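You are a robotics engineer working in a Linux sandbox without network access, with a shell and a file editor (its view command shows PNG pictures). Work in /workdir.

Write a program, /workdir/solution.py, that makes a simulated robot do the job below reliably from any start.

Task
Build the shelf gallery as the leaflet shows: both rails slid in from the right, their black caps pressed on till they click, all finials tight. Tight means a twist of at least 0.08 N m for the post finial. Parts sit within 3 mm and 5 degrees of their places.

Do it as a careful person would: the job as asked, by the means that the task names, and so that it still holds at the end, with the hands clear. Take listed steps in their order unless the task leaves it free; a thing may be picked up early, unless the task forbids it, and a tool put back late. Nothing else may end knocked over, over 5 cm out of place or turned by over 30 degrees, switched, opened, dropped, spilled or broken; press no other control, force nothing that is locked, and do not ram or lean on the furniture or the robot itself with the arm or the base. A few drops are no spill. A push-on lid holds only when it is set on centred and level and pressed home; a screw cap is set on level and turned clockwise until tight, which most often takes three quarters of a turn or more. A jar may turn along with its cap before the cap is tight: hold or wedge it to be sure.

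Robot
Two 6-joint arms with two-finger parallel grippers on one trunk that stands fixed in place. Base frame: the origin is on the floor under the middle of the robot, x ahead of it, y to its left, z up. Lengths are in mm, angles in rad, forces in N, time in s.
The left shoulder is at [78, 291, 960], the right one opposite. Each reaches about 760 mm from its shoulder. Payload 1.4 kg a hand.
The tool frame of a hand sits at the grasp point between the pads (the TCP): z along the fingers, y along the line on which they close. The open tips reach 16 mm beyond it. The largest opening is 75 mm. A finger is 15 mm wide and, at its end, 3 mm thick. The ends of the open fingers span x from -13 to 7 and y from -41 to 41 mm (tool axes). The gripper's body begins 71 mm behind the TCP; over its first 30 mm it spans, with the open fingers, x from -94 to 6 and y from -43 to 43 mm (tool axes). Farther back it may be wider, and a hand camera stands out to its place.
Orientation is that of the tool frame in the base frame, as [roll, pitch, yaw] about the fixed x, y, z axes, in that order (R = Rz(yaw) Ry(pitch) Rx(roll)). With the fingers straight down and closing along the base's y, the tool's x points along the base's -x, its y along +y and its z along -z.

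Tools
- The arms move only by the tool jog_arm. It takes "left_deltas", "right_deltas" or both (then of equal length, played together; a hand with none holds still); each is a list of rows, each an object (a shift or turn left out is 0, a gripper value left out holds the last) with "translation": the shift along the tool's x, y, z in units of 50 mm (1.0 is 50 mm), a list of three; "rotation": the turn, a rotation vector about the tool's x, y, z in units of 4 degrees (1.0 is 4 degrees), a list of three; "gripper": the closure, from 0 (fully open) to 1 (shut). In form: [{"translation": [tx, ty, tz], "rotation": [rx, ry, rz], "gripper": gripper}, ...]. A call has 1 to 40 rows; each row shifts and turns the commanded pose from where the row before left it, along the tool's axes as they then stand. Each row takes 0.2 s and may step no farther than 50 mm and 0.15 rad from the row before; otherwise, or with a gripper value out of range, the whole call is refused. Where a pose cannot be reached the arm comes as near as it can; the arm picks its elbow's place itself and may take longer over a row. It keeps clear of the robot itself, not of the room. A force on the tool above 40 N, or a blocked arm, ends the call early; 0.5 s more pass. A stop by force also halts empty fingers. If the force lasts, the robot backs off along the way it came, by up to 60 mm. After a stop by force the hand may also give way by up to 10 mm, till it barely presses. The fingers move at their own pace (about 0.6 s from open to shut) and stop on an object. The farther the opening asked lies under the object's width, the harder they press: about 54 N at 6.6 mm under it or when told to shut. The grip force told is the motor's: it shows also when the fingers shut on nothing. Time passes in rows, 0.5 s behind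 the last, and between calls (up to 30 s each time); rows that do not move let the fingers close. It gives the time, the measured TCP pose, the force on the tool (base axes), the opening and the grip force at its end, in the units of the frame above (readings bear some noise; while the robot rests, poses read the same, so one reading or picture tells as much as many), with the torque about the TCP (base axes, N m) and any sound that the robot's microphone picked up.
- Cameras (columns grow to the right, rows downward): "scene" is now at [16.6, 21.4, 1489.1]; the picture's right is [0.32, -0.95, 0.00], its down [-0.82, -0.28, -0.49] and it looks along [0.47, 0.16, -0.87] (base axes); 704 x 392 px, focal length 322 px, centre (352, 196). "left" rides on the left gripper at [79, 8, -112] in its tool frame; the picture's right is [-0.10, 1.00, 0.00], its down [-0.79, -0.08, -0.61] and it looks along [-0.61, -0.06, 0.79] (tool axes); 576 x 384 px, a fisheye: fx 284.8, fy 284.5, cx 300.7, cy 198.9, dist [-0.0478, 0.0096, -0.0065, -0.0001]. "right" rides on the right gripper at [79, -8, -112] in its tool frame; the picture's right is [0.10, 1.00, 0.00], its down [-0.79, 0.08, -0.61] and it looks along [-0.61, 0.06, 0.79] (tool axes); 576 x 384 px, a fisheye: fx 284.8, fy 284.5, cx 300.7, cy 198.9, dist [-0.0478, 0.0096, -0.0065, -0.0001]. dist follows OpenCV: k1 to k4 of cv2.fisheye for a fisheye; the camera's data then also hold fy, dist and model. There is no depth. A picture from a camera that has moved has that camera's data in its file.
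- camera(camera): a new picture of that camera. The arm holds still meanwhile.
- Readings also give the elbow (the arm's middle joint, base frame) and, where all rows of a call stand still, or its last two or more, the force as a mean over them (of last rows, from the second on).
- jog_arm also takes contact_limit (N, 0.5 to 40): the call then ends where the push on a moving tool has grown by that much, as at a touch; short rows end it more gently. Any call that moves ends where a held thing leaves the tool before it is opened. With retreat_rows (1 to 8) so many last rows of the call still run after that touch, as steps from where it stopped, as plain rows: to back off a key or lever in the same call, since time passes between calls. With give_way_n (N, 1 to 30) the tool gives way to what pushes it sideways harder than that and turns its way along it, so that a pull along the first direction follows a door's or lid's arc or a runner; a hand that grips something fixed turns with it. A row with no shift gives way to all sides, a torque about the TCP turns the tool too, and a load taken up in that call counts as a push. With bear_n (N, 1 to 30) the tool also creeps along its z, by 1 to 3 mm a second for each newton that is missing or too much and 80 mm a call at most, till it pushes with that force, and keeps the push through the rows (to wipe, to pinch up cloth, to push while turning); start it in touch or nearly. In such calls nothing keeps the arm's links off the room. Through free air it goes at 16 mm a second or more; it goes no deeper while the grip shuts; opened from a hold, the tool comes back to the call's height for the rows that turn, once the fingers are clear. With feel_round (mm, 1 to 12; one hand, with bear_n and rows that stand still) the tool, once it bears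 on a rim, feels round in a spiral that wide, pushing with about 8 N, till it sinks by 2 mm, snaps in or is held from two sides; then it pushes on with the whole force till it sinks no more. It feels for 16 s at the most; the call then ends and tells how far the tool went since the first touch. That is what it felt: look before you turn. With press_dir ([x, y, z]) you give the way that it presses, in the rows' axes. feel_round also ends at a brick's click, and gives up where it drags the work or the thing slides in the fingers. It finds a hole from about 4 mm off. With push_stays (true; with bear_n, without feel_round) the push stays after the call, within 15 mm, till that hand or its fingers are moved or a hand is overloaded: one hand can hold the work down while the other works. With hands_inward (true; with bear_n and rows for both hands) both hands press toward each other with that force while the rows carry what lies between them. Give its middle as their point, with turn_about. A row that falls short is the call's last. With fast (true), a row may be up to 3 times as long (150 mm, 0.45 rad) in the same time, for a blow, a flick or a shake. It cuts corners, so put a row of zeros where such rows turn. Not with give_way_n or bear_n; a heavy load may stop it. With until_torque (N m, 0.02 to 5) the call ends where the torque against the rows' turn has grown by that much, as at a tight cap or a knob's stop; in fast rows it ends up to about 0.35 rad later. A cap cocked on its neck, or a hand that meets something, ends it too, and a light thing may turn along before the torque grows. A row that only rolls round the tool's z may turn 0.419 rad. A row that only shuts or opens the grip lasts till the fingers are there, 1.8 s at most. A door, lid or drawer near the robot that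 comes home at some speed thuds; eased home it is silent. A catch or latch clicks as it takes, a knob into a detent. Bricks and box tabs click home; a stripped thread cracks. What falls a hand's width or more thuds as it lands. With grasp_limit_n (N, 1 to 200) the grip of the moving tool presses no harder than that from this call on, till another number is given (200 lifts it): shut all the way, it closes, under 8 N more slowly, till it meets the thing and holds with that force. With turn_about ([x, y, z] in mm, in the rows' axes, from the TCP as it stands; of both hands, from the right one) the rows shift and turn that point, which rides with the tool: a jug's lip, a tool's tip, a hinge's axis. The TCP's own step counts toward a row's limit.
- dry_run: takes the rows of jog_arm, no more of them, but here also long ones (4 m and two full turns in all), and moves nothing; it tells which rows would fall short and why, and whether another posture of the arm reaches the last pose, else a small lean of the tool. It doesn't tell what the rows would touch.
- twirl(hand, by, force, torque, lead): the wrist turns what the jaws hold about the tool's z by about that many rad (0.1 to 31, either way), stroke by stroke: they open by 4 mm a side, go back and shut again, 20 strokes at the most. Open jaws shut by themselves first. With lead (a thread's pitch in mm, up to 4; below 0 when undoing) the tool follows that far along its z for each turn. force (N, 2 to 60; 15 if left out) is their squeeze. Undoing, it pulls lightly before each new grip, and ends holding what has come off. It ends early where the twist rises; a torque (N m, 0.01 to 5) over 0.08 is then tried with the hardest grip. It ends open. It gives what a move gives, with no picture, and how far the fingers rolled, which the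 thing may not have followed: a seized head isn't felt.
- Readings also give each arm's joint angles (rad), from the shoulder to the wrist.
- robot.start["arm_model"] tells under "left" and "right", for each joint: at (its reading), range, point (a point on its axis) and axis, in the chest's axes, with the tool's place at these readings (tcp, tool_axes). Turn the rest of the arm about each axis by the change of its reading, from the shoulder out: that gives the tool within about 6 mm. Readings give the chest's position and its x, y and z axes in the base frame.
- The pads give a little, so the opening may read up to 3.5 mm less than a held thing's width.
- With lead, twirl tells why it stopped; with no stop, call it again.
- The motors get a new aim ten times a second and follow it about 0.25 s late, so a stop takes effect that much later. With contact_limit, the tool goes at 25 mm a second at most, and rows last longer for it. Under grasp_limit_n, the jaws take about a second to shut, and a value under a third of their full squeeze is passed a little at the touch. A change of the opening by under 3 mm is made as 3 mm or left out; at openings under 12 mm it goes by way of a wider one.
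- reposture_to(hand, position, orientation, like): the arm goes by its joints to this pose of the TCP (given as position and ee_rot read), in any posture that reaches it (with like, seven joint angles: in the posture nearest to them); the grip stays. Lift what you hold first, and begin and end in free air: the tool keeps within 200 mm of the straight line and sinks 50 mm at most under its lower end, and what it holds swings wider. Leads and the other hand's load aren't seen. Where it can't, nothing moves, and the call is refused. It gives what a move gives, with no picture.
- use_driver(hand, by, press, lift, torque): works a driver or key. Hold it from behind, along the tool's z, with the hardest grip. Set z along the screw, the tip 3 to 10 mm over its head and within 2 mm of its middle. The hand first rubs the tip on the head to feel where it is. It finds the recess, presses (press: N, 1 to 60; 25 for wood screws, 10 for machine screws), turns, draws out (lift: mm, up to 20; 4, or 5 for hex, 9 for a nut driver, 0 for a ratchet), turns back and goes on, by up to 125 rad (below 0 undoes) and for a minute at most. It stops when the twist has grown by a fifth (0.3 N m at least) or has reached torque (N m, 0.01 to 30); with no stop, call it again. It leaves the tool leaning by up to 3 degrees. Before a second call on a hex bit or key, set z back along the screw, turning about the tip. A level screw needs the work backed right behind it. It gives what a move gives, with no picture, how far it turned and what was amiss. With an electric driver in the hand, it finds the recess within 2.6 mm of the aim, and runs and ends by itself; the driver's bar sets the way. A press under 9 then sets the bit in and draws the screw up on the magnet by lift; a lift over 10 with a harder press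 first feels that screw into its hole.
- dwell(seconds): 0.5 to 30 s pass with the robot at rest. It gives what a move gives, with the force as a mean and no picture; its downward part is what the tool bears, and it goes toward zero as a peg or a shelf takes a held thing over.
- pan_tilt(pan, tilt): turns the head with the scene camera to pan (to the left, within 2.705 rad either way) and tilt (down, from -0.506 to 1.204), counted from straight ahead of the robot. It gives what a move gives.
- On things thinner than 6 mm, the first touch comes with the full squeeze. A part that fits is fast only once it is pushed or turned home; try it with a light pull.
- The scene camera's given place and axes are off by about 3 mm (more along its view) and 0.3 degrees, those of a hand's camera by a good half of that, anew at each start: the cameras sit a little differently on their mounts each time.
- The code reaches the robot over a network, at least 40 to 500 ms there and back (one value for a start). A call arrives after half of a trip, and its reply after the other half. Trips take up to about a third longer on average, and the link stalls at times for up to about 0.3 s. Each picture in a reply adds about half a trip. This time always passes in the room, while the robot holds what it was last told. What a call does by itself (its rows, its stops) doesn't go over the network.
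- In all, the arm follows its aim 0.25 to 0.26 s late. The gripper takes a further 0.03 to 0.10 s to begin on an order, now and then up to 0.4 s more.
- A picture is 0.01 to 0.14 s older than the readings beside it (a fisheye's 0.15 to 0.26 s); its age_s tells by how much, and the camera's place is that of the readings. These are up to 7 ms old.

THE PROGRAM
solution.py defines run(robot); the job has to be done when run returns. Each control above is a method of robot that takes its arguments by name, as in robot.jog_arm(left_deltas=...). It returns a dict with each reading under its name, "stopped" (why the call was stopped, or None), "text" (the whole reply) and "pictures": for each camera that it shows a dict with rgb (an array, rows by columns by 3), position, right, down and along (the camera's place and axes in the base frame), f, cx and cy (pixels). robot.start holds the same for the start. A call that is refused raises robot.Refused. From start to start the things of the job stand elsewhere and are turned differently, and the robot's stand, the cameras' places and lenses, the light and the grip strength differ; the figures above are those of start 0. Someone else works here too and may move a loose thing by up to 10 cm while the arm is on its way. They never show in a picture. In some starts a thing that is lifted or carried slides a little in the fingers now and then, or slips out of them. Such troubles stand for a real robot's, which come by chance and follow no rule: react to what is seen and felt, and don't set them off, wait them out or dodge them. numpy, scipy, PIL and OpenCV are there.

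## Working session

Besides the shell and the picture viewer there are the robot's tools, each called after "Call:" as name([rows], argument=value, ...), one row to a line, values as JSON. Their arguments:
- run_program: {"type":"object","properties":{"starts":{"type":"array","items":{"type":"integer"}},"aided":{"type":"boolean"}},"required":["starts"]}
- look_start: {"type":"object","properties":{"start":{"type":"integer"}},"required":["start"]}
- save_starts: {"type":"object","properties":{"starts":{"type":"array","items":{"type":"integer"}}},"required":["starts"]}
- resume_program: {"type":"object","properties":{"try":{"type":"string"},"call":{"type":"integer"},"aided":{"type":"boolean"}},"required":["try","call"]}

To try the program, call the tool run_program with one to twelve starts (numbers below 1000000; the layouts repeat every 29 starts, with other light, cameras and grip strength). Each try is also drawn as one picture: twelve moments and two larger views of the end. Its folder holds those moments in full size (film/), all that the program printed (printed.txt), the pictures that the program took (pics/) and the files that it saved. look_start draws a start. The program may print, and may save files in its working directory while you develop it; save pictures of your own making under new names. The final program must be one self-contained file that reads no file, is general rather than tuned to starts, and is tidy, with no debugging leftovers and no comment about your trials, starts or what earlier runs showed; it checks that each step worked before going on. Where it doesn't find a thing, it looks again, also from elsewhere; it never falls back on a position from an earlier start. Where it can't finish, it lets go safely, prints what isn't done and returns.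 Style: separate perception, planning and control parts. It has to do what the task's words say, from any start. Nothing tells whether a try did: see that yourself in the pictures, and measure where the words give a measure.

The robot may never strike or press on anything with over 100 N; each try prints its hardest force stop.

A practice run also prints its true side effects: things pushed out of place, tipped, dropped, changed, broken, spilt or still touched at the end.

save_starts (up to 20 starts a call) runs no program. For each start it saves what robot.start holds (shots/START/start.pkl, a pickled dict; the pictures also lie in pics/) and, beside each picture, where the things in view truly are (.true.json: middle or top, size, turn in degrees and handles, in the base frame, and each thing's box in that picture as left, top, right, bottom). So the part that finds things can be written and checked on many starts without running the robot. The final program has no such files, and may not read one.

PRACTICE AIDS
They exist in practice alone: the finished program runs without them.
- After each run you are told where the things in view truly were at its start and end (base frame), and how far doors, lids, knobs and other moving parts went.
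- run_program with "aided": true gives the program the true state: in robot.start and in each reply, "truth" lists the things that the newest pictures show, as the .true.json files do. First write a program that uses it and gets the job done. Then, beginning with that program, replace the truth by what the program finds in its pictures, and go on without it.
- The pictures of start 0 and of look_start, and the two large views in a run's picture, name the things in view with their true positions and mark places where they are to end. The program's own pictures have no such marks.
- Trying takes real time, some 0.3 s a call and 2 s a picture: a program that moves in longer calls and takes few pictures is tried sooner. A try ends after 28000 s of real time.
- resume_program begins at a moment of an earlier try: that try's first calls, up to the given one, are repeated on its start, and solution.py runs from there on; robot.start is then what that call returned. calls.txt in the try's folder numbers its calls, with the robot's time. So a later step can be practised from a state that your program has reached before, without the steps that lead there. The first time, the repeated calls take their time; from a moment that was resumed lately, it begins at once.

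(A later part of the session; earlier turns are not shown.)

```bash
cd /workdir && cat src/handle.py src/bench.py
```

```text
# ----------------------------------------------------------------------------
# Control: taking, carrying and setting down parts
# ----------------------------------------------------------------------------
class Handler(Bench):
    """Brings parts into the hand that can fit them."""

    def on_table(self, thing, slack=1.0):
        return Freedom(thing, vec(4, 4, 1.2) * slack, (0.6, 0.6, slack * min(8.0, 200 / thing.shape.radius)))

    def in_hand(self, thing):
        flat = thing.kind in (POST, RAIL)
        return Freedom(thing, (2.5, 0.8, 2.5), (0.8, 2.5, 0.8) if flat else (2, 5, 2), thing.parent.pose)

    def sight_lying(self, view, thing):
        """A survey of a part that is about to be taken."""
        way = np.zeros(3) if thing.seat is None else self.board.pose[:3, :3] @ thing.seat.way
        shifts = [d * way for d in (-8, 8) if way.any()] + list(ring(10, 0, 6))
        return search([view], self.things, thing, [shifted(thing.pose, s) for s in shifts], lambda: [self.on_table(thing)])

    def sight_held(self, views, arm, board_freedom):
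        """A survey of the board and of the part in the hand, which may have slid or swung between the fingers."""
        slides = [pose(p=p[[0, 2, 1]]) for p in np.vstack([ring(7, 0, 6), ring(14, 0, 10)])]
        swings = [pose(rot_y(math.radians(a))) for a in (6, -6, 12, -12)]
        starts = [arm.pose @ T @ arm.held.local for T in slides + swings]
        return search(views, self.things, arm.held, starts, lambda: [board_freedom, self.in_hand(arm.held)])

    def take(self, thing, arm, grasp, width, slack=4.5):
        """Grips a part with the tool at `grasp` in its frame; the fingers have to stop within `slack` of `width`."""
        gap = width + FINGER_ROOM
        self.travel(arm, plan_standoff(self.room(arm, alone=True), thing.pose @ grasp, gap), gap)
        survey = self.sight_lying(self.look(arm), thing)
        if not survey.confirms(thing, 0.45):
            raise Astray("the %s is not where it was" % thing.kind.name)
        survey.commit()
        shorter = thing.pose @ grasp @ np.array([pose(p=-back * UP) for back in np.arange(0, 3.1, 0.5)])
        T = shorter[(joint_margin(arm.model.rough_joints(shorter)) > 0.005).argmax()]
        arm.settle(shifted(T, -min(pose_gap(T, arm.pose)[0], 30) * T[:3, 2]), 2.0, 2)
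        for rise in (0, 1.5, 3, 4.5):
            arm.settle(shifted(T, rise * UP), 1.2, 4, pace=0.25)
            arm.grip()
            print('   grip', d6(T, arm.pose), 'gap', arm.gap)
            if arm.gap < width + 1.5:
                break
            arm.open(gap)
        if not width - slack < arm.gap < width + 1.5:
            self.let_go(arm, gap)
            raise Astray("the fingers missed the %s" % thing.kind.name)
        unaligned = untwist(inverse(arm.pose) @ thing.pose @ grasp) * vec(1, 0, 1, 0, 1, 0)
        way = UP if thing.seat is None else self.board.pose[:3, :3] @ thing.seat.way
        thing.parent, thing.local, thing.seat, arm.held = arm, twist(unaligned) @ inverse(grasp), None, thing
        arm.move(shifted(T, 25 * way), 0.25)

    def let_go(self, arm, gap, out=None):
        """Opens the fingers without load on them and draws them back; a part is left so far `out` of its seat."""
        arm.relax()
        thing, arm.held = arm.held, None
        if thing is not None:
            self.place(thing, out)
        arm.open(gap)
        arm.move(plan_standoff(self.room(arm), arm.pose, gap), 0.25)

    def set_down(self, arm, targets, stance, costs=0.0):
        """Sets the part in the hand down in the handiest of some poses."""
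        thing, gap = arm.held, arm.gap + FINGER_ROOM
        tools = targets @ inverse(thing.local)
        costs = costs + rate_tools(self.room(arm, alone=True), with_approach(tools), gap, 0.0)
        if not np.isfinite(costs.min()):
            raise Setback("no way to set the %s down" % thing.kind.name)
        T, target = tools[costs.argmin()], targets[costs.argmin()]
        self.travel(arm, shifted(T, 25 * UP))
        arm.settle(shifted(T, 5 * UP), 1.5, 3, pace=0.25)
        arm.press(Push(shifted(T, -UP), -1.5 * UP, apply(target, thing.shape.middle)), pace=0.15)
        self.let_go(arm, gap)
        thing.pose, thing.stance = shifted(target, (thing.pose - target)[:3, 3] * vec(1, 1, 0)), stance

    def rest(self, arm, T, stance):
        """Sets the part in the hand down at T, turned about its own axis as suits the arm."""
        self.set_down(arm, T @ np.array([pose(rot_z(a)) for a in GRASPS[arm.held.kind].spins]), stance)

    def room_when_built(self, arm):
        built = [Thing(seat.kind, self.board.pose @ seat.pose) for seat in POST_SEATS + RAIL_SEATS + FINIAL_SEATS]
        return Room(arm.model, built + [t for t in self.things if t.kind.top is not None], self.clutter)

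    def within_reach(self, thing):
        return any(rate_grasps(self.room_when_built(arm), GRASPS[thing.kind], [thing.pose]).min() < 6
                   for arm in self.arms.values())

    def haul(self, thing):
        """Catches hold of a part as it lies and draws it nearer. Returns whether there is a way to."""
        plans = [(*plan_catch(self.room(arm, [thing], alone=True), thing), arm) for arm in self.arms.values()]
        cost, T, arm = min(plans, key=lambda plan: plan[0])
        if np.isfinite(cost):
            others = [t for t in self.things if t is not thing]
            targets, costs = haul_targets(thing, arm.side, others, *free_spots(others, self.clutter, self.area))
            grasp = inverse(thing.pose) @ T
            costs += rate_tools(self.room_when_built(arm), [targets @ grasp], CATCH_WIDTH, 0.0)
            self.take(thing, arm, grasp, CATCH_WIDTH, CATCH_WIDTH - 8)
            self.set_down(arm, targets, thing.stance, costs)
        return np.isfinite(cost)

    def plan(self, thing, goal_costs):
        rooms = {side: self.room(arm, [thing], alone=True) for side, arm in self.arms.items()}
        return plan_hop(rooms, thing, goal_costs, lambda: resting_places(thing, self.things, self.clutter, self.area))

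    def seated(self, seat):
        return next((t for t in self.things if t.seat is seat and t.parent is self.board), None)

    def fetch(self, seat, rate):
        """Passes a part on till an arm holds it in a way that suits the seat; returns that arm.

        `rate(room)` gives the costs of the grasps at the seat for the room's arm."""
        for arm in self.arms.values():
            if arm.held is not None:
                return arm
        parts = [self.seated(seat)] if self.seated(seat) else [t for t in self.things if t.kind is seat.kind and t.parent is None]
        if not parts:
            raise Astray("no loose %s is to be seen" % seat.kind.name)
        goal_costs = {side: rate(self.room(arm, parts[:1] * bool(parts[0].seat), alone=True)) for side, arm in self.arms.items()}
        for _ in range(4):
            hops = [(hop, part) for part in parts for hop in [self.plan(part, goal_costs)] if hop is not None]
            if not hops:
                break
            hop, part = min(hops, key=lambda entry: entry[0].cost)
            arm = self.arms[hop.side]
            self.take(part, arm, hop.grasp, hop.width)
            if hop.target is None:
                return arm
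            self.rest(arm, hop.target, hop.stance)
            parts = [part]
        if any(self.haul(part) for part in parts if part.kind in CATCH_POINTS and part.parent is None):
            raise Astray("a %s had to be drawn nearer first" % seat.kind.name)
        raise Astray("no way to bring a %s to its place" % seat.kind.name)

    def best_spin(self, arm, seat, spins, outs, force=np.zeros(3)):
        """Of like turns of the held part about its axis, the one that suits the arm best while it goes into the seat."""
        stages = [self.board.pose @ np.array([seat.at(out, a) for a in spins]) @ inverse(arm.held.local) for out in outs]
        cost = rate_tools(self.room(arm, alone=True), with_approach(stages[0]) + stages[1:], arm.gap + 10, 0.0)
        if not np.isfinite(cost.min()):
            raise Setback("the %s can't be brought to its place as it is held" % arm.held.kind.name)
        usable = np.isfinite(cost)
        cost[usable] += rate_giving(arm.model, stages[0][usable], (self.board.pose @ seat.pose)[:3, 3], force)
        return spins[cost.argmin()]

    @contextlib.contextmanager
    def entering(self, arm, seat):
        """While the held part goes into a seat. After a setback it is drawn out again, or left there if it sticks."""
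        part, begun, way = arm.held, arm.pose, self.board.pose[:3, :3] @ seat.way
        part.seat = seat
        try:
            yield
        except Setback:
            if arm.held is part and not arm.empty():
                arm.relax()
                if arm.draw(shifted(arm.pose, way * ((begun - arm.pose)[:3, 3] @ way + 10))):
                    part.seat = None
                else:
                    self.let_go(arm, arm.gap + FINGER_ROOM, max(seat.out(inverse(self.board.pose) @ part.pose), 0))
            raise

    def gauge(self, arm, points, axis=None, enough=1.0):
        """The board's pose as this arm finds it near some points. A part that it holds is measured too,
        with the help of the other hand's camera, for going in along `axis`."""
        held, focus = arm.held, points.mean(0)
        freedom = board_about(self.board, focus)
        if held is None:
            survey = Survey([self.look(arm)], [freedom], self.things, (12, 6, 3.5, 2.5))
        else:
            eye = (arm.pose @ arm.model.mount)[:3, 3]
            bodies = [(t.shape, t.pose) for t in self.things] + arm.bodies()[:2]
            own = self.look(arm)
            known = insight(eye, focus) * max(share_seen(eye, points, bodies), 0.3) * own.shows(points).mean()
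            views = self.watch(arm.partner, points, [held], known, axis, enough)
            survey = self.sight_held([self.look(arm)] + views, arm, freedom)
        if not survey.confirms(self.board, 0.55):
            raise Astray("the board is not where it was")
        if held is not None:
            if not survey.confirms(held, 0.42):
                raise Setback("the %s is not in the hand as thought" % held.kind.name)
            held.pose = survey.pose_of(held)
        frame = survey.pose_of(self.board)
        self.board.pose = self.board.pose @ twist(0.4 * untwist(inverse(self.board.pose) @ frame) * vec(1, 1, 0, 0, 0, 1))
        return frame


# ----------------------------------------------------------------------------
# Control: both arms at the table, looking and travelling
# ----------------------------------------------------------------------------
def stand(x, y, z, yaw, lean):
    return pose(tool_down(math.radians(yaw), math.radians(lean)), vec(x, y, z))


PARKING = {"left": stand(260, 470, 990, 35, 5), "right": stand(260, -470, 990, -35, 5)}
LOOKOUTS = {"left": [stand(*p) for p in ((330, 200, 930, -15, 25), (300, 80, 900, -10, 0), (450, 130, 890, -50, 20),
                                         (540, 250, 900, -60, 40), (590, 400, 900, 0, 45), (480, 360, 890, 50, 15),
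                                         (420, 570, 900, 20, 30), (290, 480, 900, 45, 0), (270, 320, 900, -5, 0))],
            "right": [stand(*p) for p in ((350, -80, 930, 25, 25), (300, -110, 900, 10, 0), (440, 0, 890, 60, 30),
                                          (540, -130, 900, 60, 40), (590, -230, 900, 0, 45), (470, -150, 890, -35, 15),
                                          (430, -360, 900, 70, 30), (380, -330, 900, 5, 15))]}


class Bench:
    """The arms, and what is known of the things on the table. `fast` holds the seats that are finished."""

    def __init__(self, robot):
        self.robot = robot
        self.arms = {side: Arm(robot, side) for side in ARM_BASE}
        self.arms["left"].partner, self.arms["right"].partner = self.arms["right"], self.arms["left"]
        self.things, self.board, self.area, self.clutter = [], None, None, None
        self.fast, self.tours = set(), 0

    @staticmethod
    def sweep(arm, T):
        """Moves between poses that are high over the table."""
        arm.swing(joint_steps([arm.q, arm.joints_for(T)], 0.05)[1:])

    def tour(self, arm):
        """Views from all round the table; each further tour takes them from somewhat other places."""
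        views, sway = [], self.tours * 2.4
        for T in LOOKOUTS[arm.side]:
            if self.tours:
                T = pose(rot_z(0.3 * math.sin(sway)) @ T[:3, :3], T[:3, 3] + 25 * heading(sway) + 15 * UP)
            if joint_margin(arm.model.joints(T)) > 0.03 or not self.tours:
                if self.board is None:
                    self.sweep(arm, T)
                    views.append(arm.look())
                elif self.try_travel(arm, T, arm.OPEN):
                    views.append(self.look(arm))
        return views

    def calibrate(self):
        """Finds the board, and on it the errors of both arms. Returns the views taken."""
        views = []
        for arm in self.arms.values():
            self.sweep(arm.partner, PARKING[arm.partner.side])
            own = self.tour(arm)
            fit_mount(arm.model, own[:4])
            arm.model.calibrated = True
            views += own
        self.tours += 1
        for view in views:
            view.update()
        board = calibrate_on_board(views, board_guesses(views))
        if board is None:
            raise Astray("the board is not to be seen")
        for arm in self.arms.values():
            arm.locate(arm.read)
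        self.board, self.area = Thing(BOARD, board, BOARD.stances[0]), table_area(views)
        self.things = [self.board]
        return views

    def review(self):
        """Finds the board again, checks the parts on it that aren't fast and forgets the loose ones. Returns the views."""
        views = []
        for arm in self.arms.values():
            if arm.held is None:
                self.park(arm.partner)
                views += self.tour(arm)
        self.tours += 1
        if not views or not refind_board(views, self.things, self.board):
            raise Astray("the board is not to be seen")
        for part in self.things:
            if part.parent is self.board and part.seat not in self.fast:
                self.place(part, sight_in_seat(best_views(views, part, 4), self.things, part, self.outs_for(part)))
        self.things = [self.board] + [t for t in self.things if t.parent is not None]
        return views

    def survey(self):
        """Looks over the table with the hand cameras and finds the kit."""
        views = self.calibrate() if self.board is None else self.review()
        for kind in (HOLDER, RAIL_REST, CAP_REST, RAIL, POST, FINIAL, CAP):
            wanted = kind.count - sum(t.kind is kind for t in self.things)
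            self.things += find(views, self.things, kind, wanted, self.area) if wanted else []
        self.clutter = self.clutter or Clutter(views, self.things, self.area)

    @staticmethod
    def outs_for(part):
        """From where to search for a part along its seat's axis."""
        out = part.seat.out(part.local)
        return {max(round(out + d), 0) for d in ((-16, -8, 0, 8, 16) if part.kind is RAIL else (-4, 0, 4))}

    def place(self, part, out):
        """Notes how far a part stands out of its seat; None means that it isn't there."""
        if out is None:
            part.attach(None)
            part.seat = None
        else:
            part.parent, part.local = self.board, part.seat.at(out)

    def room(self, arm, without=(), alone=False):
        things = [t for t in self.things if t not in without and t is not arm.held]
        return Room(arm.model, things, self.clutter, None if alone else arm.partner)

    def try_travel(self, arm, T, gap=None):
        """Brings the tool to T if there is a clear route; an empty hand changes its opening to `gap` on the way."""
        if arm.adrift:
            arm.anchor()
        goal, widest, room = arm.joints_for(T), max(arm.gap, gap or 0), self.room(arm)
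        route = plan_route(room, arm.q, goal, widest, arm.held) if room.other_clearance(T[None])[0] > 10 else None
        if route is None:
            return False
        path = joint_steps([arm.q] + route, 0.03)
        if not arm.may_swing(path[1:]):
            return False
        clear = minimum_filter1d(room.clearance(path, widest, arm.held), 5)
        arm.swing(path[1:], np.clip(clear / 70, 0.2, 1.0 if arm.held is None else 0.7)[1:], gap)
        arm.anchor(30.0)
        return True

    def travel(self, arm, T, gap=None):
        """Brings the tool to T; an idle arm that is in the way is parked first."""
        other = arm.partner
        if not self.try_travel(arm, T, gap):
            if other.held is None and not self.parked(other):
                self.try_travel(other, PARKING[other.side])
            if not self.try_travel(arm, T, gap):
                raise Setback("no clear way for the %s arm" % arm.side)

    def parked(self, arm):
        return pose_gap(arm.pose, PARKING[arm.side])[0] < 50

    def park(self, arm):
        if not self.parked(arm):
            self.travel(arm, PARKING[arm.side])

    def make_way(self, arm, tools):
        """Parks the other arm if it is near any of the tool poses that this one is about to pass."""
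        if self.room(arm).other_clearance(np.array(tools)).min() < 20:
            self.park(arm.partner)

    def look(self, arm):
        return arm.look(arm.partner.bodies())

    def watch(self, arm, points, without=(), known=np.zeros((3, 3)), axis=np.zeros(3), enough=1.0):
        """Views of some points, for which the arm finds itself lookouts till their place is known well enough."""
        bodies = [(t.shape, t.pose) for t in self.things if t not in without] + arm.partner.bodies()
        views = []
        while len(views) < 2 and doubt(known, axis) > enough:
            for T, then in plan_lookouts(self.room(arm), arm.pose, points, bodies, known, axis):
                if doubt(then, axis) < 0.8 * doubt(known, axis) and self.try_travel(arm, T, arm.OPEN):
                    views.append(self.look(arm))
                    known = then
                    break
            else:
                break
        return views

    def inspect(self, arm, part):
        """How far a part stands out of its seat, as this arm sees it from close by."""
        way = self.board.pose[:3, :3] @ part.seat.way
        points = apply(part.pose, ring(6, {POST: 50, RAIL: 4}.get(part.kind, 12), 4))
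        views = self.watch(arm, points, [part], 20 * (np.eye(3) - np.outer(way, way)), enough=1.1)
        out = sight_in_seat(views or [self.look(arm)], self.things, part, self.outs_for(part))
        if out is None:
            raise Astray("the %s is not to be seen in its place" % part.seat.name)
        self.place(part, out)
        return out
```

```bash
cd /workdir && cat src/arm.py src/grasp.py
```

```text
# ----------------------------------------------------------------------------
# Control: one soft arm, moved by rows and corrected from its readings
# ----------------------------------------------------------------------------
class Setback(Exception):
    """A step did not go as planned."""


class Astray(Setback):
    """Something is not where it was believed to be."""


class Push:
    """A true tool pose, with a force (N) that the tool is to exert at a point there, and a torque (N m)."""

    def __init__(self, tool, force=(0, 0, 0), point=None, torque=(0, 0, 0)):
        lever = np.zeros(3) if point is None else (point - tool[:3, 3]) / 1000
        self.tool, self.wrench = tool, np.concatenate([force, np.cross(lever, force) + torque])

    def times(self, factor):
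        return Push(self.tool, factor * self.wrench[:3], torque=factor * self.wrench[3:])


class Arm:
    """`pose` and `q` are as the calibrated model gives them; `read` and `aim` are as the motors count."""

    OPEN = 75.0
    ROW_SHIFT, ROW_TURN, MAX_ROWS, MOST_LAG = 32.0, 0.11, 40, 100.0
    FLEX = vec(0.3, 0.17, 0.14, 0.07, 0.07, 0.1)

    def __init__(self, robot, side):
        self.robot, self.side, self.model = robot, side, ArmModel(side)
        self.aim, self.bias, self.adrift = None, np.zeros(6), False
        self.partner, self.table_tint, self.held, self.snaps = None, None, None, 0
        self.note(robot.start)

    def note(self, reply):
        side, self.reply = self.side, reply
        roll, pitch, yaw = reply[side + "_ee_rot"]
        self.gap = reply[side + "_finger_gap"]
        self.force = vec(*reply.get(side + "_mean force", reply[side + "_wrist_force"]))
        self.locate(pose(rot_z(yaw) @ rot_y(pitch) @ rot_x(roll), reply[side + "_position"]))

    def locate(self, read):
        """The links flex by a share of what the motors give way."""
        angles, s = self.reply[self.side + "_joint angles"], 1.0 if self.side == "right" else -1.0
        coarse = vec(s * angles[0], angles[1], angles[3], angles[4], s * (angles[5] - math.pi / 2), s * angles[6])
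        q = solve_joints(self.side, read)
        q = q if np.abs(q - coarse).max() < 0.02 else coarse
        self.read, self.aim = read, read if self.aim is None else self.aim
        self.q = q + self.FLEX * np.nan_to_num(q - solve_joints(self.side, self.aim))
        self.pose = self.model.tool(self.q)

    def joints_for(self, T):
        q = self.model.joints(T)
        if joint_margin(q) < -0.02:
            raise Setback("a pose lies out of reach")
        return q

    def aim_for(self, q, wrench=np.zeros(6)):
        """The pose to command so that the arm stays at a posture while it exerts a wrench."""
        J = jacobian(self.side, q + self.model.offsets)
        torques = J[:3].T @ wrench[:3] / 1000 + J[3:].T @ wrench[3:]
        low = np.maximum(JOINT_LOW + 0.005, vec(-9, -9, STRETCHED_ELBOW - 0.06, -9, -9, -9))
        aim = q + self.bias + torques * (1 + self.FLEX) / JOINT_STIFFNESS
        return forward(self.side, np.clip(aim, low, JOINT_HIGH - 0.005))

    def look(self, occluders=()):
        raw = self.robot.camera(camera=self.side)["pictures"][self.side]
        axes = np.column_stack([raw["right"], raw["down"], raw["along"]])
        self.locate(pose(rot_exp(rot_log(axes)), raw["position"]) @ inverse(CAMERA_MOUNT[self.side]))
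        view = View(raw, self.model, self.q, self.gap, self.table_tint, occluders)
        if view.picture.table_share > 0.15:
            self.table_tint = view.picture.tint
        return view

    def bodies(self):
        """The hand as (shape, pose) pairs."""
        return [(shape, self.pose @ T) for shape, T in finger_bodies(self.gap) + [(HAND_SHAPE, np.eye(4))]]

    def rows_along(self, path, pace=1.0):
        """Rows that lead the aim along a path of poses, starting and ending gently."""
        lengths = vec(*[max(d / self.ROW_SHIFT, a / self.ROW_TURN) for d, a in map(pose_gap, path, path[1:])]) / pace
        marks = np.concatenate([[0], np.cumsum(lengths)])
        count = math.ceil(marks[-1] + min(marks[-1], 1.5) + 1e-6)
        steps = np.minimum(np.minimum(np.arange(count), np.arange(count)[::-1]) * 0.4 + 0.4, 1)
        poses = [path[0]]
        for mark in np.cumsum(steps) / steps.sum() * marks[-1]:
            k = min(np.searchsorted(marks, mark, "right") - 1, len(lengths) - 1)
            poses.append(blend(path[k], path[k + 1], (mark - marks[k]) / lengths[k] if lengths[k] > 1e-9 else 1))
        return [row_between(A, B) for A, B in zip(poses, poses[1:])]

    def empty(self):
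        return self.gap < 3.0

    def play(self, rows, **options):
        """Plays rows; returns why they were stopped, or None."""
        for k in range(0, len(rows), self.MAX_ROWS):
            stop = self.play_together({self: rows[k:k + self.MAX_ROWS]}, **options)
            if stop:
                return stop
        return None

    def play_together(self, rows, **options):
        """Plays one call's rows for this arm, or for both, and keeps track of their aims."""
        reply = self.robot.jog_arm(**{arm.side + "_deltas": own for arm, own in rows.items()}, **options)
        stop = reply["stopped"] or ("a pose lay out of reach" if "out of reach" in reply["text"] else None)
        for arm in (self, self.partner):
            for row in rows.get(arm, ()):
                if "translation" in row:
                    arm.aim = arm.aim @ twist(np.concatenate([50 * vec(*row["translation"]), np.radians(row["rotation"]) * 4]))
            arm.snaps += "snap" in str(reply.get("heard"))
            arm.note(reply)
        for arm in (self, self.partner) if stop else ():
            arm.anchor()
        return stop

    def anchor(self, leeway=8.0):
        """Rows only shift the motors' aim, and a stop or a creep changes it untold. This sets it outright:
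        to what it is believed to be if the tool is within `leeway` mm of that, else to where the tool is."""
        off, turn = pose_gap(self.aim, self.read)
        if max(off, 250 * turn) > leeway:
            self.aim, self.bias = self.read, np.zeros(6)
        self.adrift = True
        with contextlib.suppress(self.robot.Refused):
            self.note(self.robot.reposture_to(hand=self.side, position=self.aim[:3, 3].tolist(), orientation=roll_pitch_yaw(self.aim),
                                              like=list(self.reply[self.side + "_joint angles"])))
            self.adrift = False

    def may_swing(self, postures):
        """Whether the robot, which keeps clear of itself, will let the arm go through the postures."""
        aims = [self.aim] + [self.aim_for(q) for q in postures[::-(len(postures) // self.MAX_ROWS + 1)][::-1]]
        rows = [row_between(A, B) for A, B in zip(aims, aims[1:])]
        return "fall short" not in self.robot.dry_run(**{self.side + "_deltas": rows})["text"]

    def jog(self, rows, **options):
        """Plays rows; a stop, or the loss of the part in the hand, is a setback."""
        stop = self.play(rows, **options)
        if self.held is not None and self.empty():
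            raise Astray("the %s slipped out of the fingers" % self.held.kind.name)
        if stop:
            raise Setback(stop)

    def glide(self, aims, pace=1.0, gap=None):
        rows = self.rows_along([self.aim] + aims, pace) + [{}]
        if gap is not None:
            rows[0]["gripper"] = 1 - gap / self.OPEN
        self.jog(rows)

    def swing(self, postures, pace=1.0, gap=None):
        """Moves through postures that lie close together, each reached at its own pace."""
        self.bias = np.zeros(6)
        self.glide([self.aim_for(q) for q in postures], pace, gap)

    def move(self, T, pace=0.5, gap=None):
        """Moves in a straight line to a true pose."""
        self.glide([self.aim_for(self.joints_for(T))], pace, gap)

    def draw(self, T):
        """Moves in a straight line in short pulls; returns False where something holds the tool back."""
        start = self.pose
        for share in np.linspace(0, 1, int(pose_gap(start, T)[0] / 20) + 2)[1:]:
            self.move(blend(start, T, share), 0.2)
            if pose_gap(self.pose, blend(start, T, share))[0] > 14:
                return False
        return True

    def settle(self, T, tolerance=0.8, tries=6, pace=0.4):
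        """Moves to a true pose and works off what friction leaves, till within `tolerance` mm of it."""
        q = self.joints_for(T)
        for _ in range(tries):
            self.glide([self.aim_for(q)], pace)
            off, turn = pose_gap(self.pose, T)
            if max(off, 100 * turn) < tolerance:
                break
            self.trim(T, 0.7)
        return off

    def trim(self, T, share=0.3):
        """Lets later moves make up for a share of how far the tool is off T."""
        self.bias = np.clip(self.bias + share * (self.joints_for(T) - self.q), -0.04, 0.04)

    def press_rows(self, pushes, pace):
        """Rows that lead through the pushes, with a pause at each."""
        aims = [self.aim] + [self.aim_for(self.joints_for(push.tool), push.wrench) for push in pushes]
        return [row for pair in zip(aims, aims[1:]) for row in self.rows_along(pair, pace) + [{}]]

    def press(self, *pushes, pace=0.3):
        self.jog(self.press_rows(pushes, pace))

    def press_against(self, push, partners_push):
        """Takes both arms to their pushes at once."""
        rows = {arm: arm.press_rows([own], 0.4) for arm, own in ((self, push), (self.partner, partners_push))}
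        count = max(map(len, rows.values()))
        stop = self.play_together({arm: own + [{}] * (count - len(own)) for arm, own in rows.items()})
        if stop:
            raise Setback(stop)

    def bear(self, way, force):
        """Lets the robot creep along `way` till the tool pushes with the force."""
        self.adrift = True
        self.jog([{}] * 12, bear_n=force, press_dir=(self.aim[:3, :3].T @ way).tolist())

    def strongest(self, push):
        """By what factor a push may be raised before the motors count the arm as blocked."""
        aim = self.aim_for(self.joints_for(push.tool), 10 * push.wrench)
        return 10 * self.MOST_LAG / max(pose_gap(aim, self.aim_for(self.joints_for(push.tool)))[0], 1.0)

    def feel(self, push, radius):
        """Keeps up a light push while the tool circles across its direction in a spiral, and back to the middle."""
        across = tool_axes(push.wrench[:3], vec(1, 2, 3))
        turns = np.linspace(0, 3, 31)
        offsets = [across @ heading(2 * math.pi * t) * radius * min(0.3 + t / 2.5, 1) for t in turns] + [np.zeros(3)]
        aims = [self.aim] + [self.aim_for(self.joints_for(shifted(push.tool, o)), push.wrench) for o in offsets]
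        self.jog([row_between(A, B) for A, B in zip(aims, aims[1:])] + [{}])

    def turn(self, pushes, **limit):
        """Goes through the pushes; returns whether that ended early, at a limit of the torque against the turn."""
        aims = [self.aim_for(self.joints_for(push.tool), push.wrench) for push in pushes]
        stop = self.play(self.rows_along([self.aim] + aims) + [{}], **limit)
        if stop and "torque grew" not in stop:
            raise Setback(stop)
        return bool(stop)

    def relax(self):
        """Takes the force off what the tool presses on, and leaves it where it is."""
        if self.adrift:
            self.anchor(0.0)
        self.glide([self.aim_for(self.q)], 0.6)

    def grip(self, force=200.0):
        self.jog([{"gripper": 1.0}], grasp_limit_n=force)

    def open(self, gap):
        self.jog([{"gripper": 1 - gap / self.OPEN}])


def row_between(A, B):
    step = untwist(inverse(A) @ B)
    return {"translation": (step[:3] / 50).tolist(), "rotation": (step[3:] / math.radians(4)).tolist()}


# ----------------------------------------------------------------------------
# Planning: grasps, and chains of grasps that bring a part to its place
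# ----------------------------------------------------------------------------
class Grasps:
    """Tool poses in a part's frame: for each grasp, its copies under the part's symmetry."""

    def __init__(self, entries, spins):
        self.spins = np.radians(spins)
        self.tools = np.array([pose(rot_z(a)) for a in self.spins]) @ np.array([entry[0] for entry in entries])[:, None]
        self.widths, self.costs = (np.array([entry[k] for entry in entries]) for k in (1, 2))


def across(height, pitch, depth, spin=0):
    """The fingers close across the axis at `height`, with that point `depth` beyond the TCP."""
    return pose(tool_down(math.radians(spin), math.radians(pitch)), UP * height) @ pose(p=-UP * depth)


def astride(height, pitch, overlap):
    """Like `across`, with the fingertips reaching `overlap` past the axis where the pitch allows."""
    axis = across(height, pitch, 0)[2, :3]
    past = unit(UP - axis * axis[2])
    return across(height, pitch, np.clip(((FINGERTIPS @ past).max() - overlap) / max(past[2], 0.05), 6, 16))


def over_post(pitch):
    """Across a finial, with the fingertips just clear of the post under it."""
    T = across(0, pitch, 9.5)
    return shifted(T, UP * (3.5 - apply(T, FINGERTIPS)[:, 2].min()))


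def end_to_end(middle, depth, flip):
    return pose(tool_axes(vec(1, 0, 0), UP * flip), vec(-depth, 0, middle))


FINGERTIPS = np.array([(x, y, 16.0) for x in (-4.4, 6.5) for y in (-3, 3)])
ALL_ROUND = range(0, 360, 8)
GRASPS = {
    POST: Grasps([(across(height, pitch, depth, spin), POST_WIDTH, cost) for spin in (0, 90) for pitch in range(-84, 85, 6)
                  for height, depth, cost in ((64, 0, 0.0), (76, 0, 0.3), (66, 8, 0.6), (80, 10, 2.0))], (0, 180)),
    FINIAL: Grasps([(across(8, pitch, depth), FINIAL_WIDTH, cost) for pitch in range(-150, 151, 6)
                    for depth, cost in ((5, 0.0), (9.5, 0.5))] +
                   [(end_to_end(16, 9, flip), 31.8, 2.0) for flip in (1, -1)], ALL_ROUND),
    CAP: Grasps([(astride(height, pitch, 4.3), 15.2, cost) for pitch in range(-174, 181, 6)
                 for height, cost in ((11, 0.0), (14, 0.5))] +
                [(end_to_end(12, 10, flip), CAP_LENGTH, 2.0) for flip in (1, -1)], ALL_ROUND),
    RAIL: Grasps([(astride(height, side * pitch, overlap), 7.8, cost + extra) for side in (1, -1) for pitch in range(48, 133, 7)
                  for height, cost in ((150, 0.0), (176, 0.7), (120, 1.0)) for overlap, extra in ((10, 0), (4, 1))],
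                 ALL_ROUND)}
TURNING = Grasps([(over_post(pitch), FINIAL_WIDTH, 0.0) for pitch in range(-60, 79, 6)], ALL_ROUND)
FINGER_ROOM = 16.0
APPROACH = 35.0
HOP_COST = 4.0


def with_approach(tools):
    """Tool poses (..., 4, 4), those from which the fingers close in on them, and those a little above."""
    back, above = tools.copy(), tools.copy()
    back[..., :3, 3] -= APPROACH * tools[..., :3, 2]
    above[..., 2, 3] += 20
    return [tools, back, above]


def rate_tools(room, stages, gap, reserve=1.0):
    """Cost of taking the tool through stages (each n poses); inf where less than the reserve of room is left."""
    margin = np.min([joint_margin(room.model.rough_joints(tools)) for tools in stages], axis=0)
    cost = np.full(len(margin), np.inf)
    index, clear = np.flatnonzero(margin > 0.025 * reserve), np.inf
    for tools in stages:
        if len(index):
            clear = np.minimum(clear, room.hand_clearance(tools[index], gap))
            index, clear = index[clear > 3 * reserve], clear[clear > 3 * reserve]
    if len(index):
        axes = stages[0][index, :3, :3]
        cost[index] = (4 * ramp(margin[index], 0.3, 0) ** 2 + 4 * ramp(clear, 12, 3) ** 2 +
                       1.5 * (1 + axes[:, 2, 2]) + 4 * axes[:, 2, 1] ** 2)
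    return cost


def rate_grasps(room, grasps, poses, stages=with_approach):
    """Cost of each grasp's copies, for a part that passes through the poses."""
    cost = np.full(grasps.tools.shape[:2], np.inf)
    tools = poses[0] @ grasps.tools
    for width in np.unique(grasps.widths):
        mask = (grasps.widths == width)[:, None] & (tools[..., 2, 2] < -0.1)
        passed = stages(tools[mask]) + [T @ grasps.tools[mask] for T in poses[1:]]
        cost[mask] = rate_tools(room, passed, width + FINGER_ROOM)
    return cost


class Hop:
    """One arm takes a part with the tool at `grasp` in the part's frame, and brings the part to `target`."""

    def __init__(self, side, grasp, width, target, stance, cost):
        self.side, self.grasp, self.width, self.target, self.stance, self.cost = side, grasp, width, target, stance, cost


def plan_hop(rooms, thing, goal_costs, resting_places):
    """The first hop of the cheapest chain to the goal, or None.

    `goal_costs` holds each arm's costs of the grasps there; `resting_places()` yields (pose, stance) pairs."""
    grasps = GRASPS[thing.kind]
    here = {side: rate_grasps(room, grasps, [thing.pose]) for side, room in rooms.items()}
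    nowhere = np.full(grasps.tools.shape[:2], np.inf)
    places = [(thing.pose, thing.stance), (None, None)]
    costs = [[here[side].min(1) for side in rooms], [goal_costs.get(side, nowhere).min(1) for side in rooms]]
    if np.min(np.sum(costs, axis=0) + grasps.costs) > 1.5 * HOP_COST:
        for T, stance in resting_places():
            places.append((T, stance))
            costs.append([rate_grasps(room, grasps, [T]).min(1) for room in rooms.values()])
    costs = np.array(costs) + grasps.costs / 2
    edges = np.array([(one + costs).min((1, 2)) for one in costs]) + HOP_COST
    edges[:, 2:] += [1.5 * (stance.name == "upright" and thing.kind is POST) for _, stance in places[2:]]
    total, following = dijkstra(edges.T, indices=1, return_predecessors=True)
    if not np.isfinite(total[0]):
        return None
    arm, grasp = np.unravel_index((costs[0] + costs[following[0]]).argmin(), costs[0].shape)
    side = list(rooms)[arm]
    return Hop(side, grasps.tools[grasp, here[side][grasp].argmin()], grasps.widths[grasp], *places[following[0]], total[0])


STAGING_AIMS = [(370, 0), (330, 170), (330, -170), (450, 330), (450, -330)]


def free_spots(things, clutter, area):
    """Points on the table or on the rail rest, and how much even, free ground lies round each."""
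    xy = np.stack(np.meshgrid(np.arange(max(area[0][0] + 55, 250), 620, 12.0),
                              np.arange(max(area[0][1] + 90, -480), 480, 12.0)), -1).reshape(-1, 2)
    ground = ground_height([t for t in things if t.kind is RAIL_REST], xy)
    free = np.linalg.norm(xy[:, None] - Room(None, things, clutter).beads[:, :2], axis=-1).min(1, initial=100.0)
    for radius in (90, 75, 60, 45, 30, 15):
        around = xy[:, None] + ring(radius, 0, 16)[:, :2]
        uneven = np.maximum(ground_height(things, around), clutter.height(around)) != ground[:, None]
        free[uneven.any(1)] = np.minimum(free, radius - 15)[uneven.any(1)]
    free[ground_height(things, xy) != ground] = 0
    return np.column_stack([xy, ground]), np.minimum(free, 70)


def resting_places(thing, things, clutter, area):
    """Poses in which a part may be set down near a few handy spots, each with its stance."""
    others = [t for t in things if t is not thing]
    room, (spots, free) = Room(None, others, clutter), free_spots(others, clutter, area)
    for aim in STAGING_AIMS:
        spot = spots[(np.linalg.norm(spots[:, :2] - aim, axis=1) - 3 * free + 1e4 * (free < 25)).argmin()]
        for stance in thing.kind.stances:
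            for turn in np.radians(np.arange(0, 360, 30)) if stance.name == "lying" or thing.kind is POST else [0.0]:
                for local in stance.poses[:2 if thing.kind is POST and stance.name == "lying" else 1]:
                    T = pose(rot_z(turn), spot) @ local
                    if not stance.on_table and room.part_clearance(thing.kind, shifted(T, 12 * UP)[None])[0] > 6:
                        yield T, stance


CATCH_POINTS = {POST: (60, 70, 80), FINIAL: (6.6, 22.6), CAP: (11,)}
CATCH_WIDTH = 34.0


def plan_catch(room, thing):
    """A cost, and a tool pose that just catches hold of a far part with level fingers, however the part is turned."""
    bearing = bearing_of(thing.middle, room.model.side)
    tools = np.array([pose(tool_down(bearing + math.radians(turn), math.radians(lean)), apply(thing.pose, height * UP)) @
                      pose(p=-depth * UP) for turn in range(-60, 61, 5) for lean in range(10, 85, 2)
                      for height in CATCH_POINTS[thing.kind] for depth in (5, 8, 10.5, 13)])
    beads = placed_beads(thing.pose, BEADS[thing.kind])
    local = (beads[:, :3] - tools[:, None, :3, 3]) @ tools[:, :3, :3]
    missed = np.maximum(np.min([solid.distance(local * vec(1, 0, 1)) for solid in FINGER_SOLIDS], axis=0), 0)
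    half = np.where(missed < beads[:, 3], np.sqrt(np.maximum(beads[:, 3] ** 2 - missed ** 2, 0)), -1e3)
    high, low = (local[..., 1] + half).max(1), (local[..., 1] - half).min(1)
    tools[:, :3, 3] += tools[:, :3, 1] * (high + low)[:, None] / 2
    cost = rate_tools(room, with_approach(tools), CATCH_WIDTH + FINGER_ROOM, 0.3) + (high - low) / 8
    cost += 6 * ramp(np.take_along_axis(local[..., 2], half.argmax(1)[:, None], 1)[:, 0], 5, 13) ** 2
    cost[high - low > CATCH_WIDTH + 3] = np.inf
    return cost.min(), tools[cost.argmin()]


def haul_targets(thing, side, things, spots, free):
    """Poses of a part that is drawn to the free spots with the hand leaning as before, and their costs."""
    origin = vec(*thing.middle[:2], ground_height(things, thing.middle[:2]))
    spots, free = spots[free >= 40][::3], free[free >= 40][::3]
    turns = bearing_of(spots, side) - bearing_of(origin, side)
    targets = np.array([pose(rot_z(turn), spot) @ pose(p=-origin) @ thing.pose for turn, spot in zip(turns, spots)])
    return targets, np.abs(np.linalg.norm((spots - ARM_BASE[side])[:, :2], axis=1) - 450) / 30 - free / 15


def plan_standoff(room, T, gap):
    """A pose straight back from the tool pose T, if possible with the fingers well clear of everything."""
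    tools = np.array([shifted(T, -d * T[:3, 2]) for d in np.arange(APPROACH - 10, 101, 10)])
    clear = np.where(joint_margin(room.model.rough_joints(tools)) > 0.03, room.hand_clearance(tools, gap), -1e3)
    return tools[np.minimum(clear, TRAVEL_CLEARANCE).argmax()]


def rate_giving(model, tools, point, force):
    """Cost of how far the soft joints give when the tool exerts a force at a point."""
    costs = []
    for q in model.rough_joints(tools):
        _, origins, axes = arm_chain(model.side, q + model.offsets)
        levers = np.cross(axes, point - origins)
        gives = levers @ force / 1000 / JOINT_STIFFNESS
        costs.append(8 * np.abs(gives).max() + (np.linalg.norm(gives @ levers) / 40) ** 2)
    return np.array(costs)


def rate_pressing(room, grasps, poses, force):
    """Like `rate_grasps`, for a part that is to be pressed on with a force at the first of the poses."""
    cost = rate_grasps(room, grasps, poses)
    usable = np.isfinite(cost)
    cost[usable] += rate_giving(room.model, poses[0] @ grasps.tools[usable], poses[0][:3, 3], force)
    return cost


def plan_stroke(rooms, seat):
    """The longest easy clockwise stroke round a finial at the pose `seat`: a side, and tool poses in the seat's frame."""
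    best = 1.0, None, None
    for side, room in rooms.items():
        for tools, cost in zip(TURNING.tools, rate_grasps(room, TURNING, [seat])):
            for first in np.flatnonzero(np.isfinite(cost)):
                order = (first - np.arange(len(cost))) % len(cost)
                worth = np.cumsum(1 - cost[order] / 4.5)
                if worth.max() > best[0]:
                    best = worth.max(), side, tools[order[:worth.argmax() + 1]]
    return best[1:]


def plan_prod(room, points, way, force):
    """A cost, and tool poses with the shut fingertips behind each of the points, to push along `way`."""
    axes = np.array([tool_down(math.radians(yaw), math.radians(lean)) @ rot_z(math.radians(spin))
                     for yaw in range(0, 360, 12) for lean in range(0, 76, 12) for spin in range(0, 360, 45)])
    axes = axes[axes[:, :, 2] @ way > -0.1]
    tips = FINGERTIPS @ axes.swapaxes(1, 2)
    reach = tips.mean(1) + np.outer((tips @ way).max(1) - tips.mean(1) @ way, way)
    stages = [np.array([pose(R, point - r) for R, r in zip(axes, reach)]) for point in points]
    cost = rate_tools(room, stages + with_approach(stages[0])[1:], 0.0)
    usable = np.isfinite(cost)
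    cost[usable] += 2 * rate_giving(room.model, stages[-1][usable], points[-1], force * way) - 2 * axes[usable, :, 2] @ way
    return cost.min(), [tools[cost.argmin()] for tools in stages]
```

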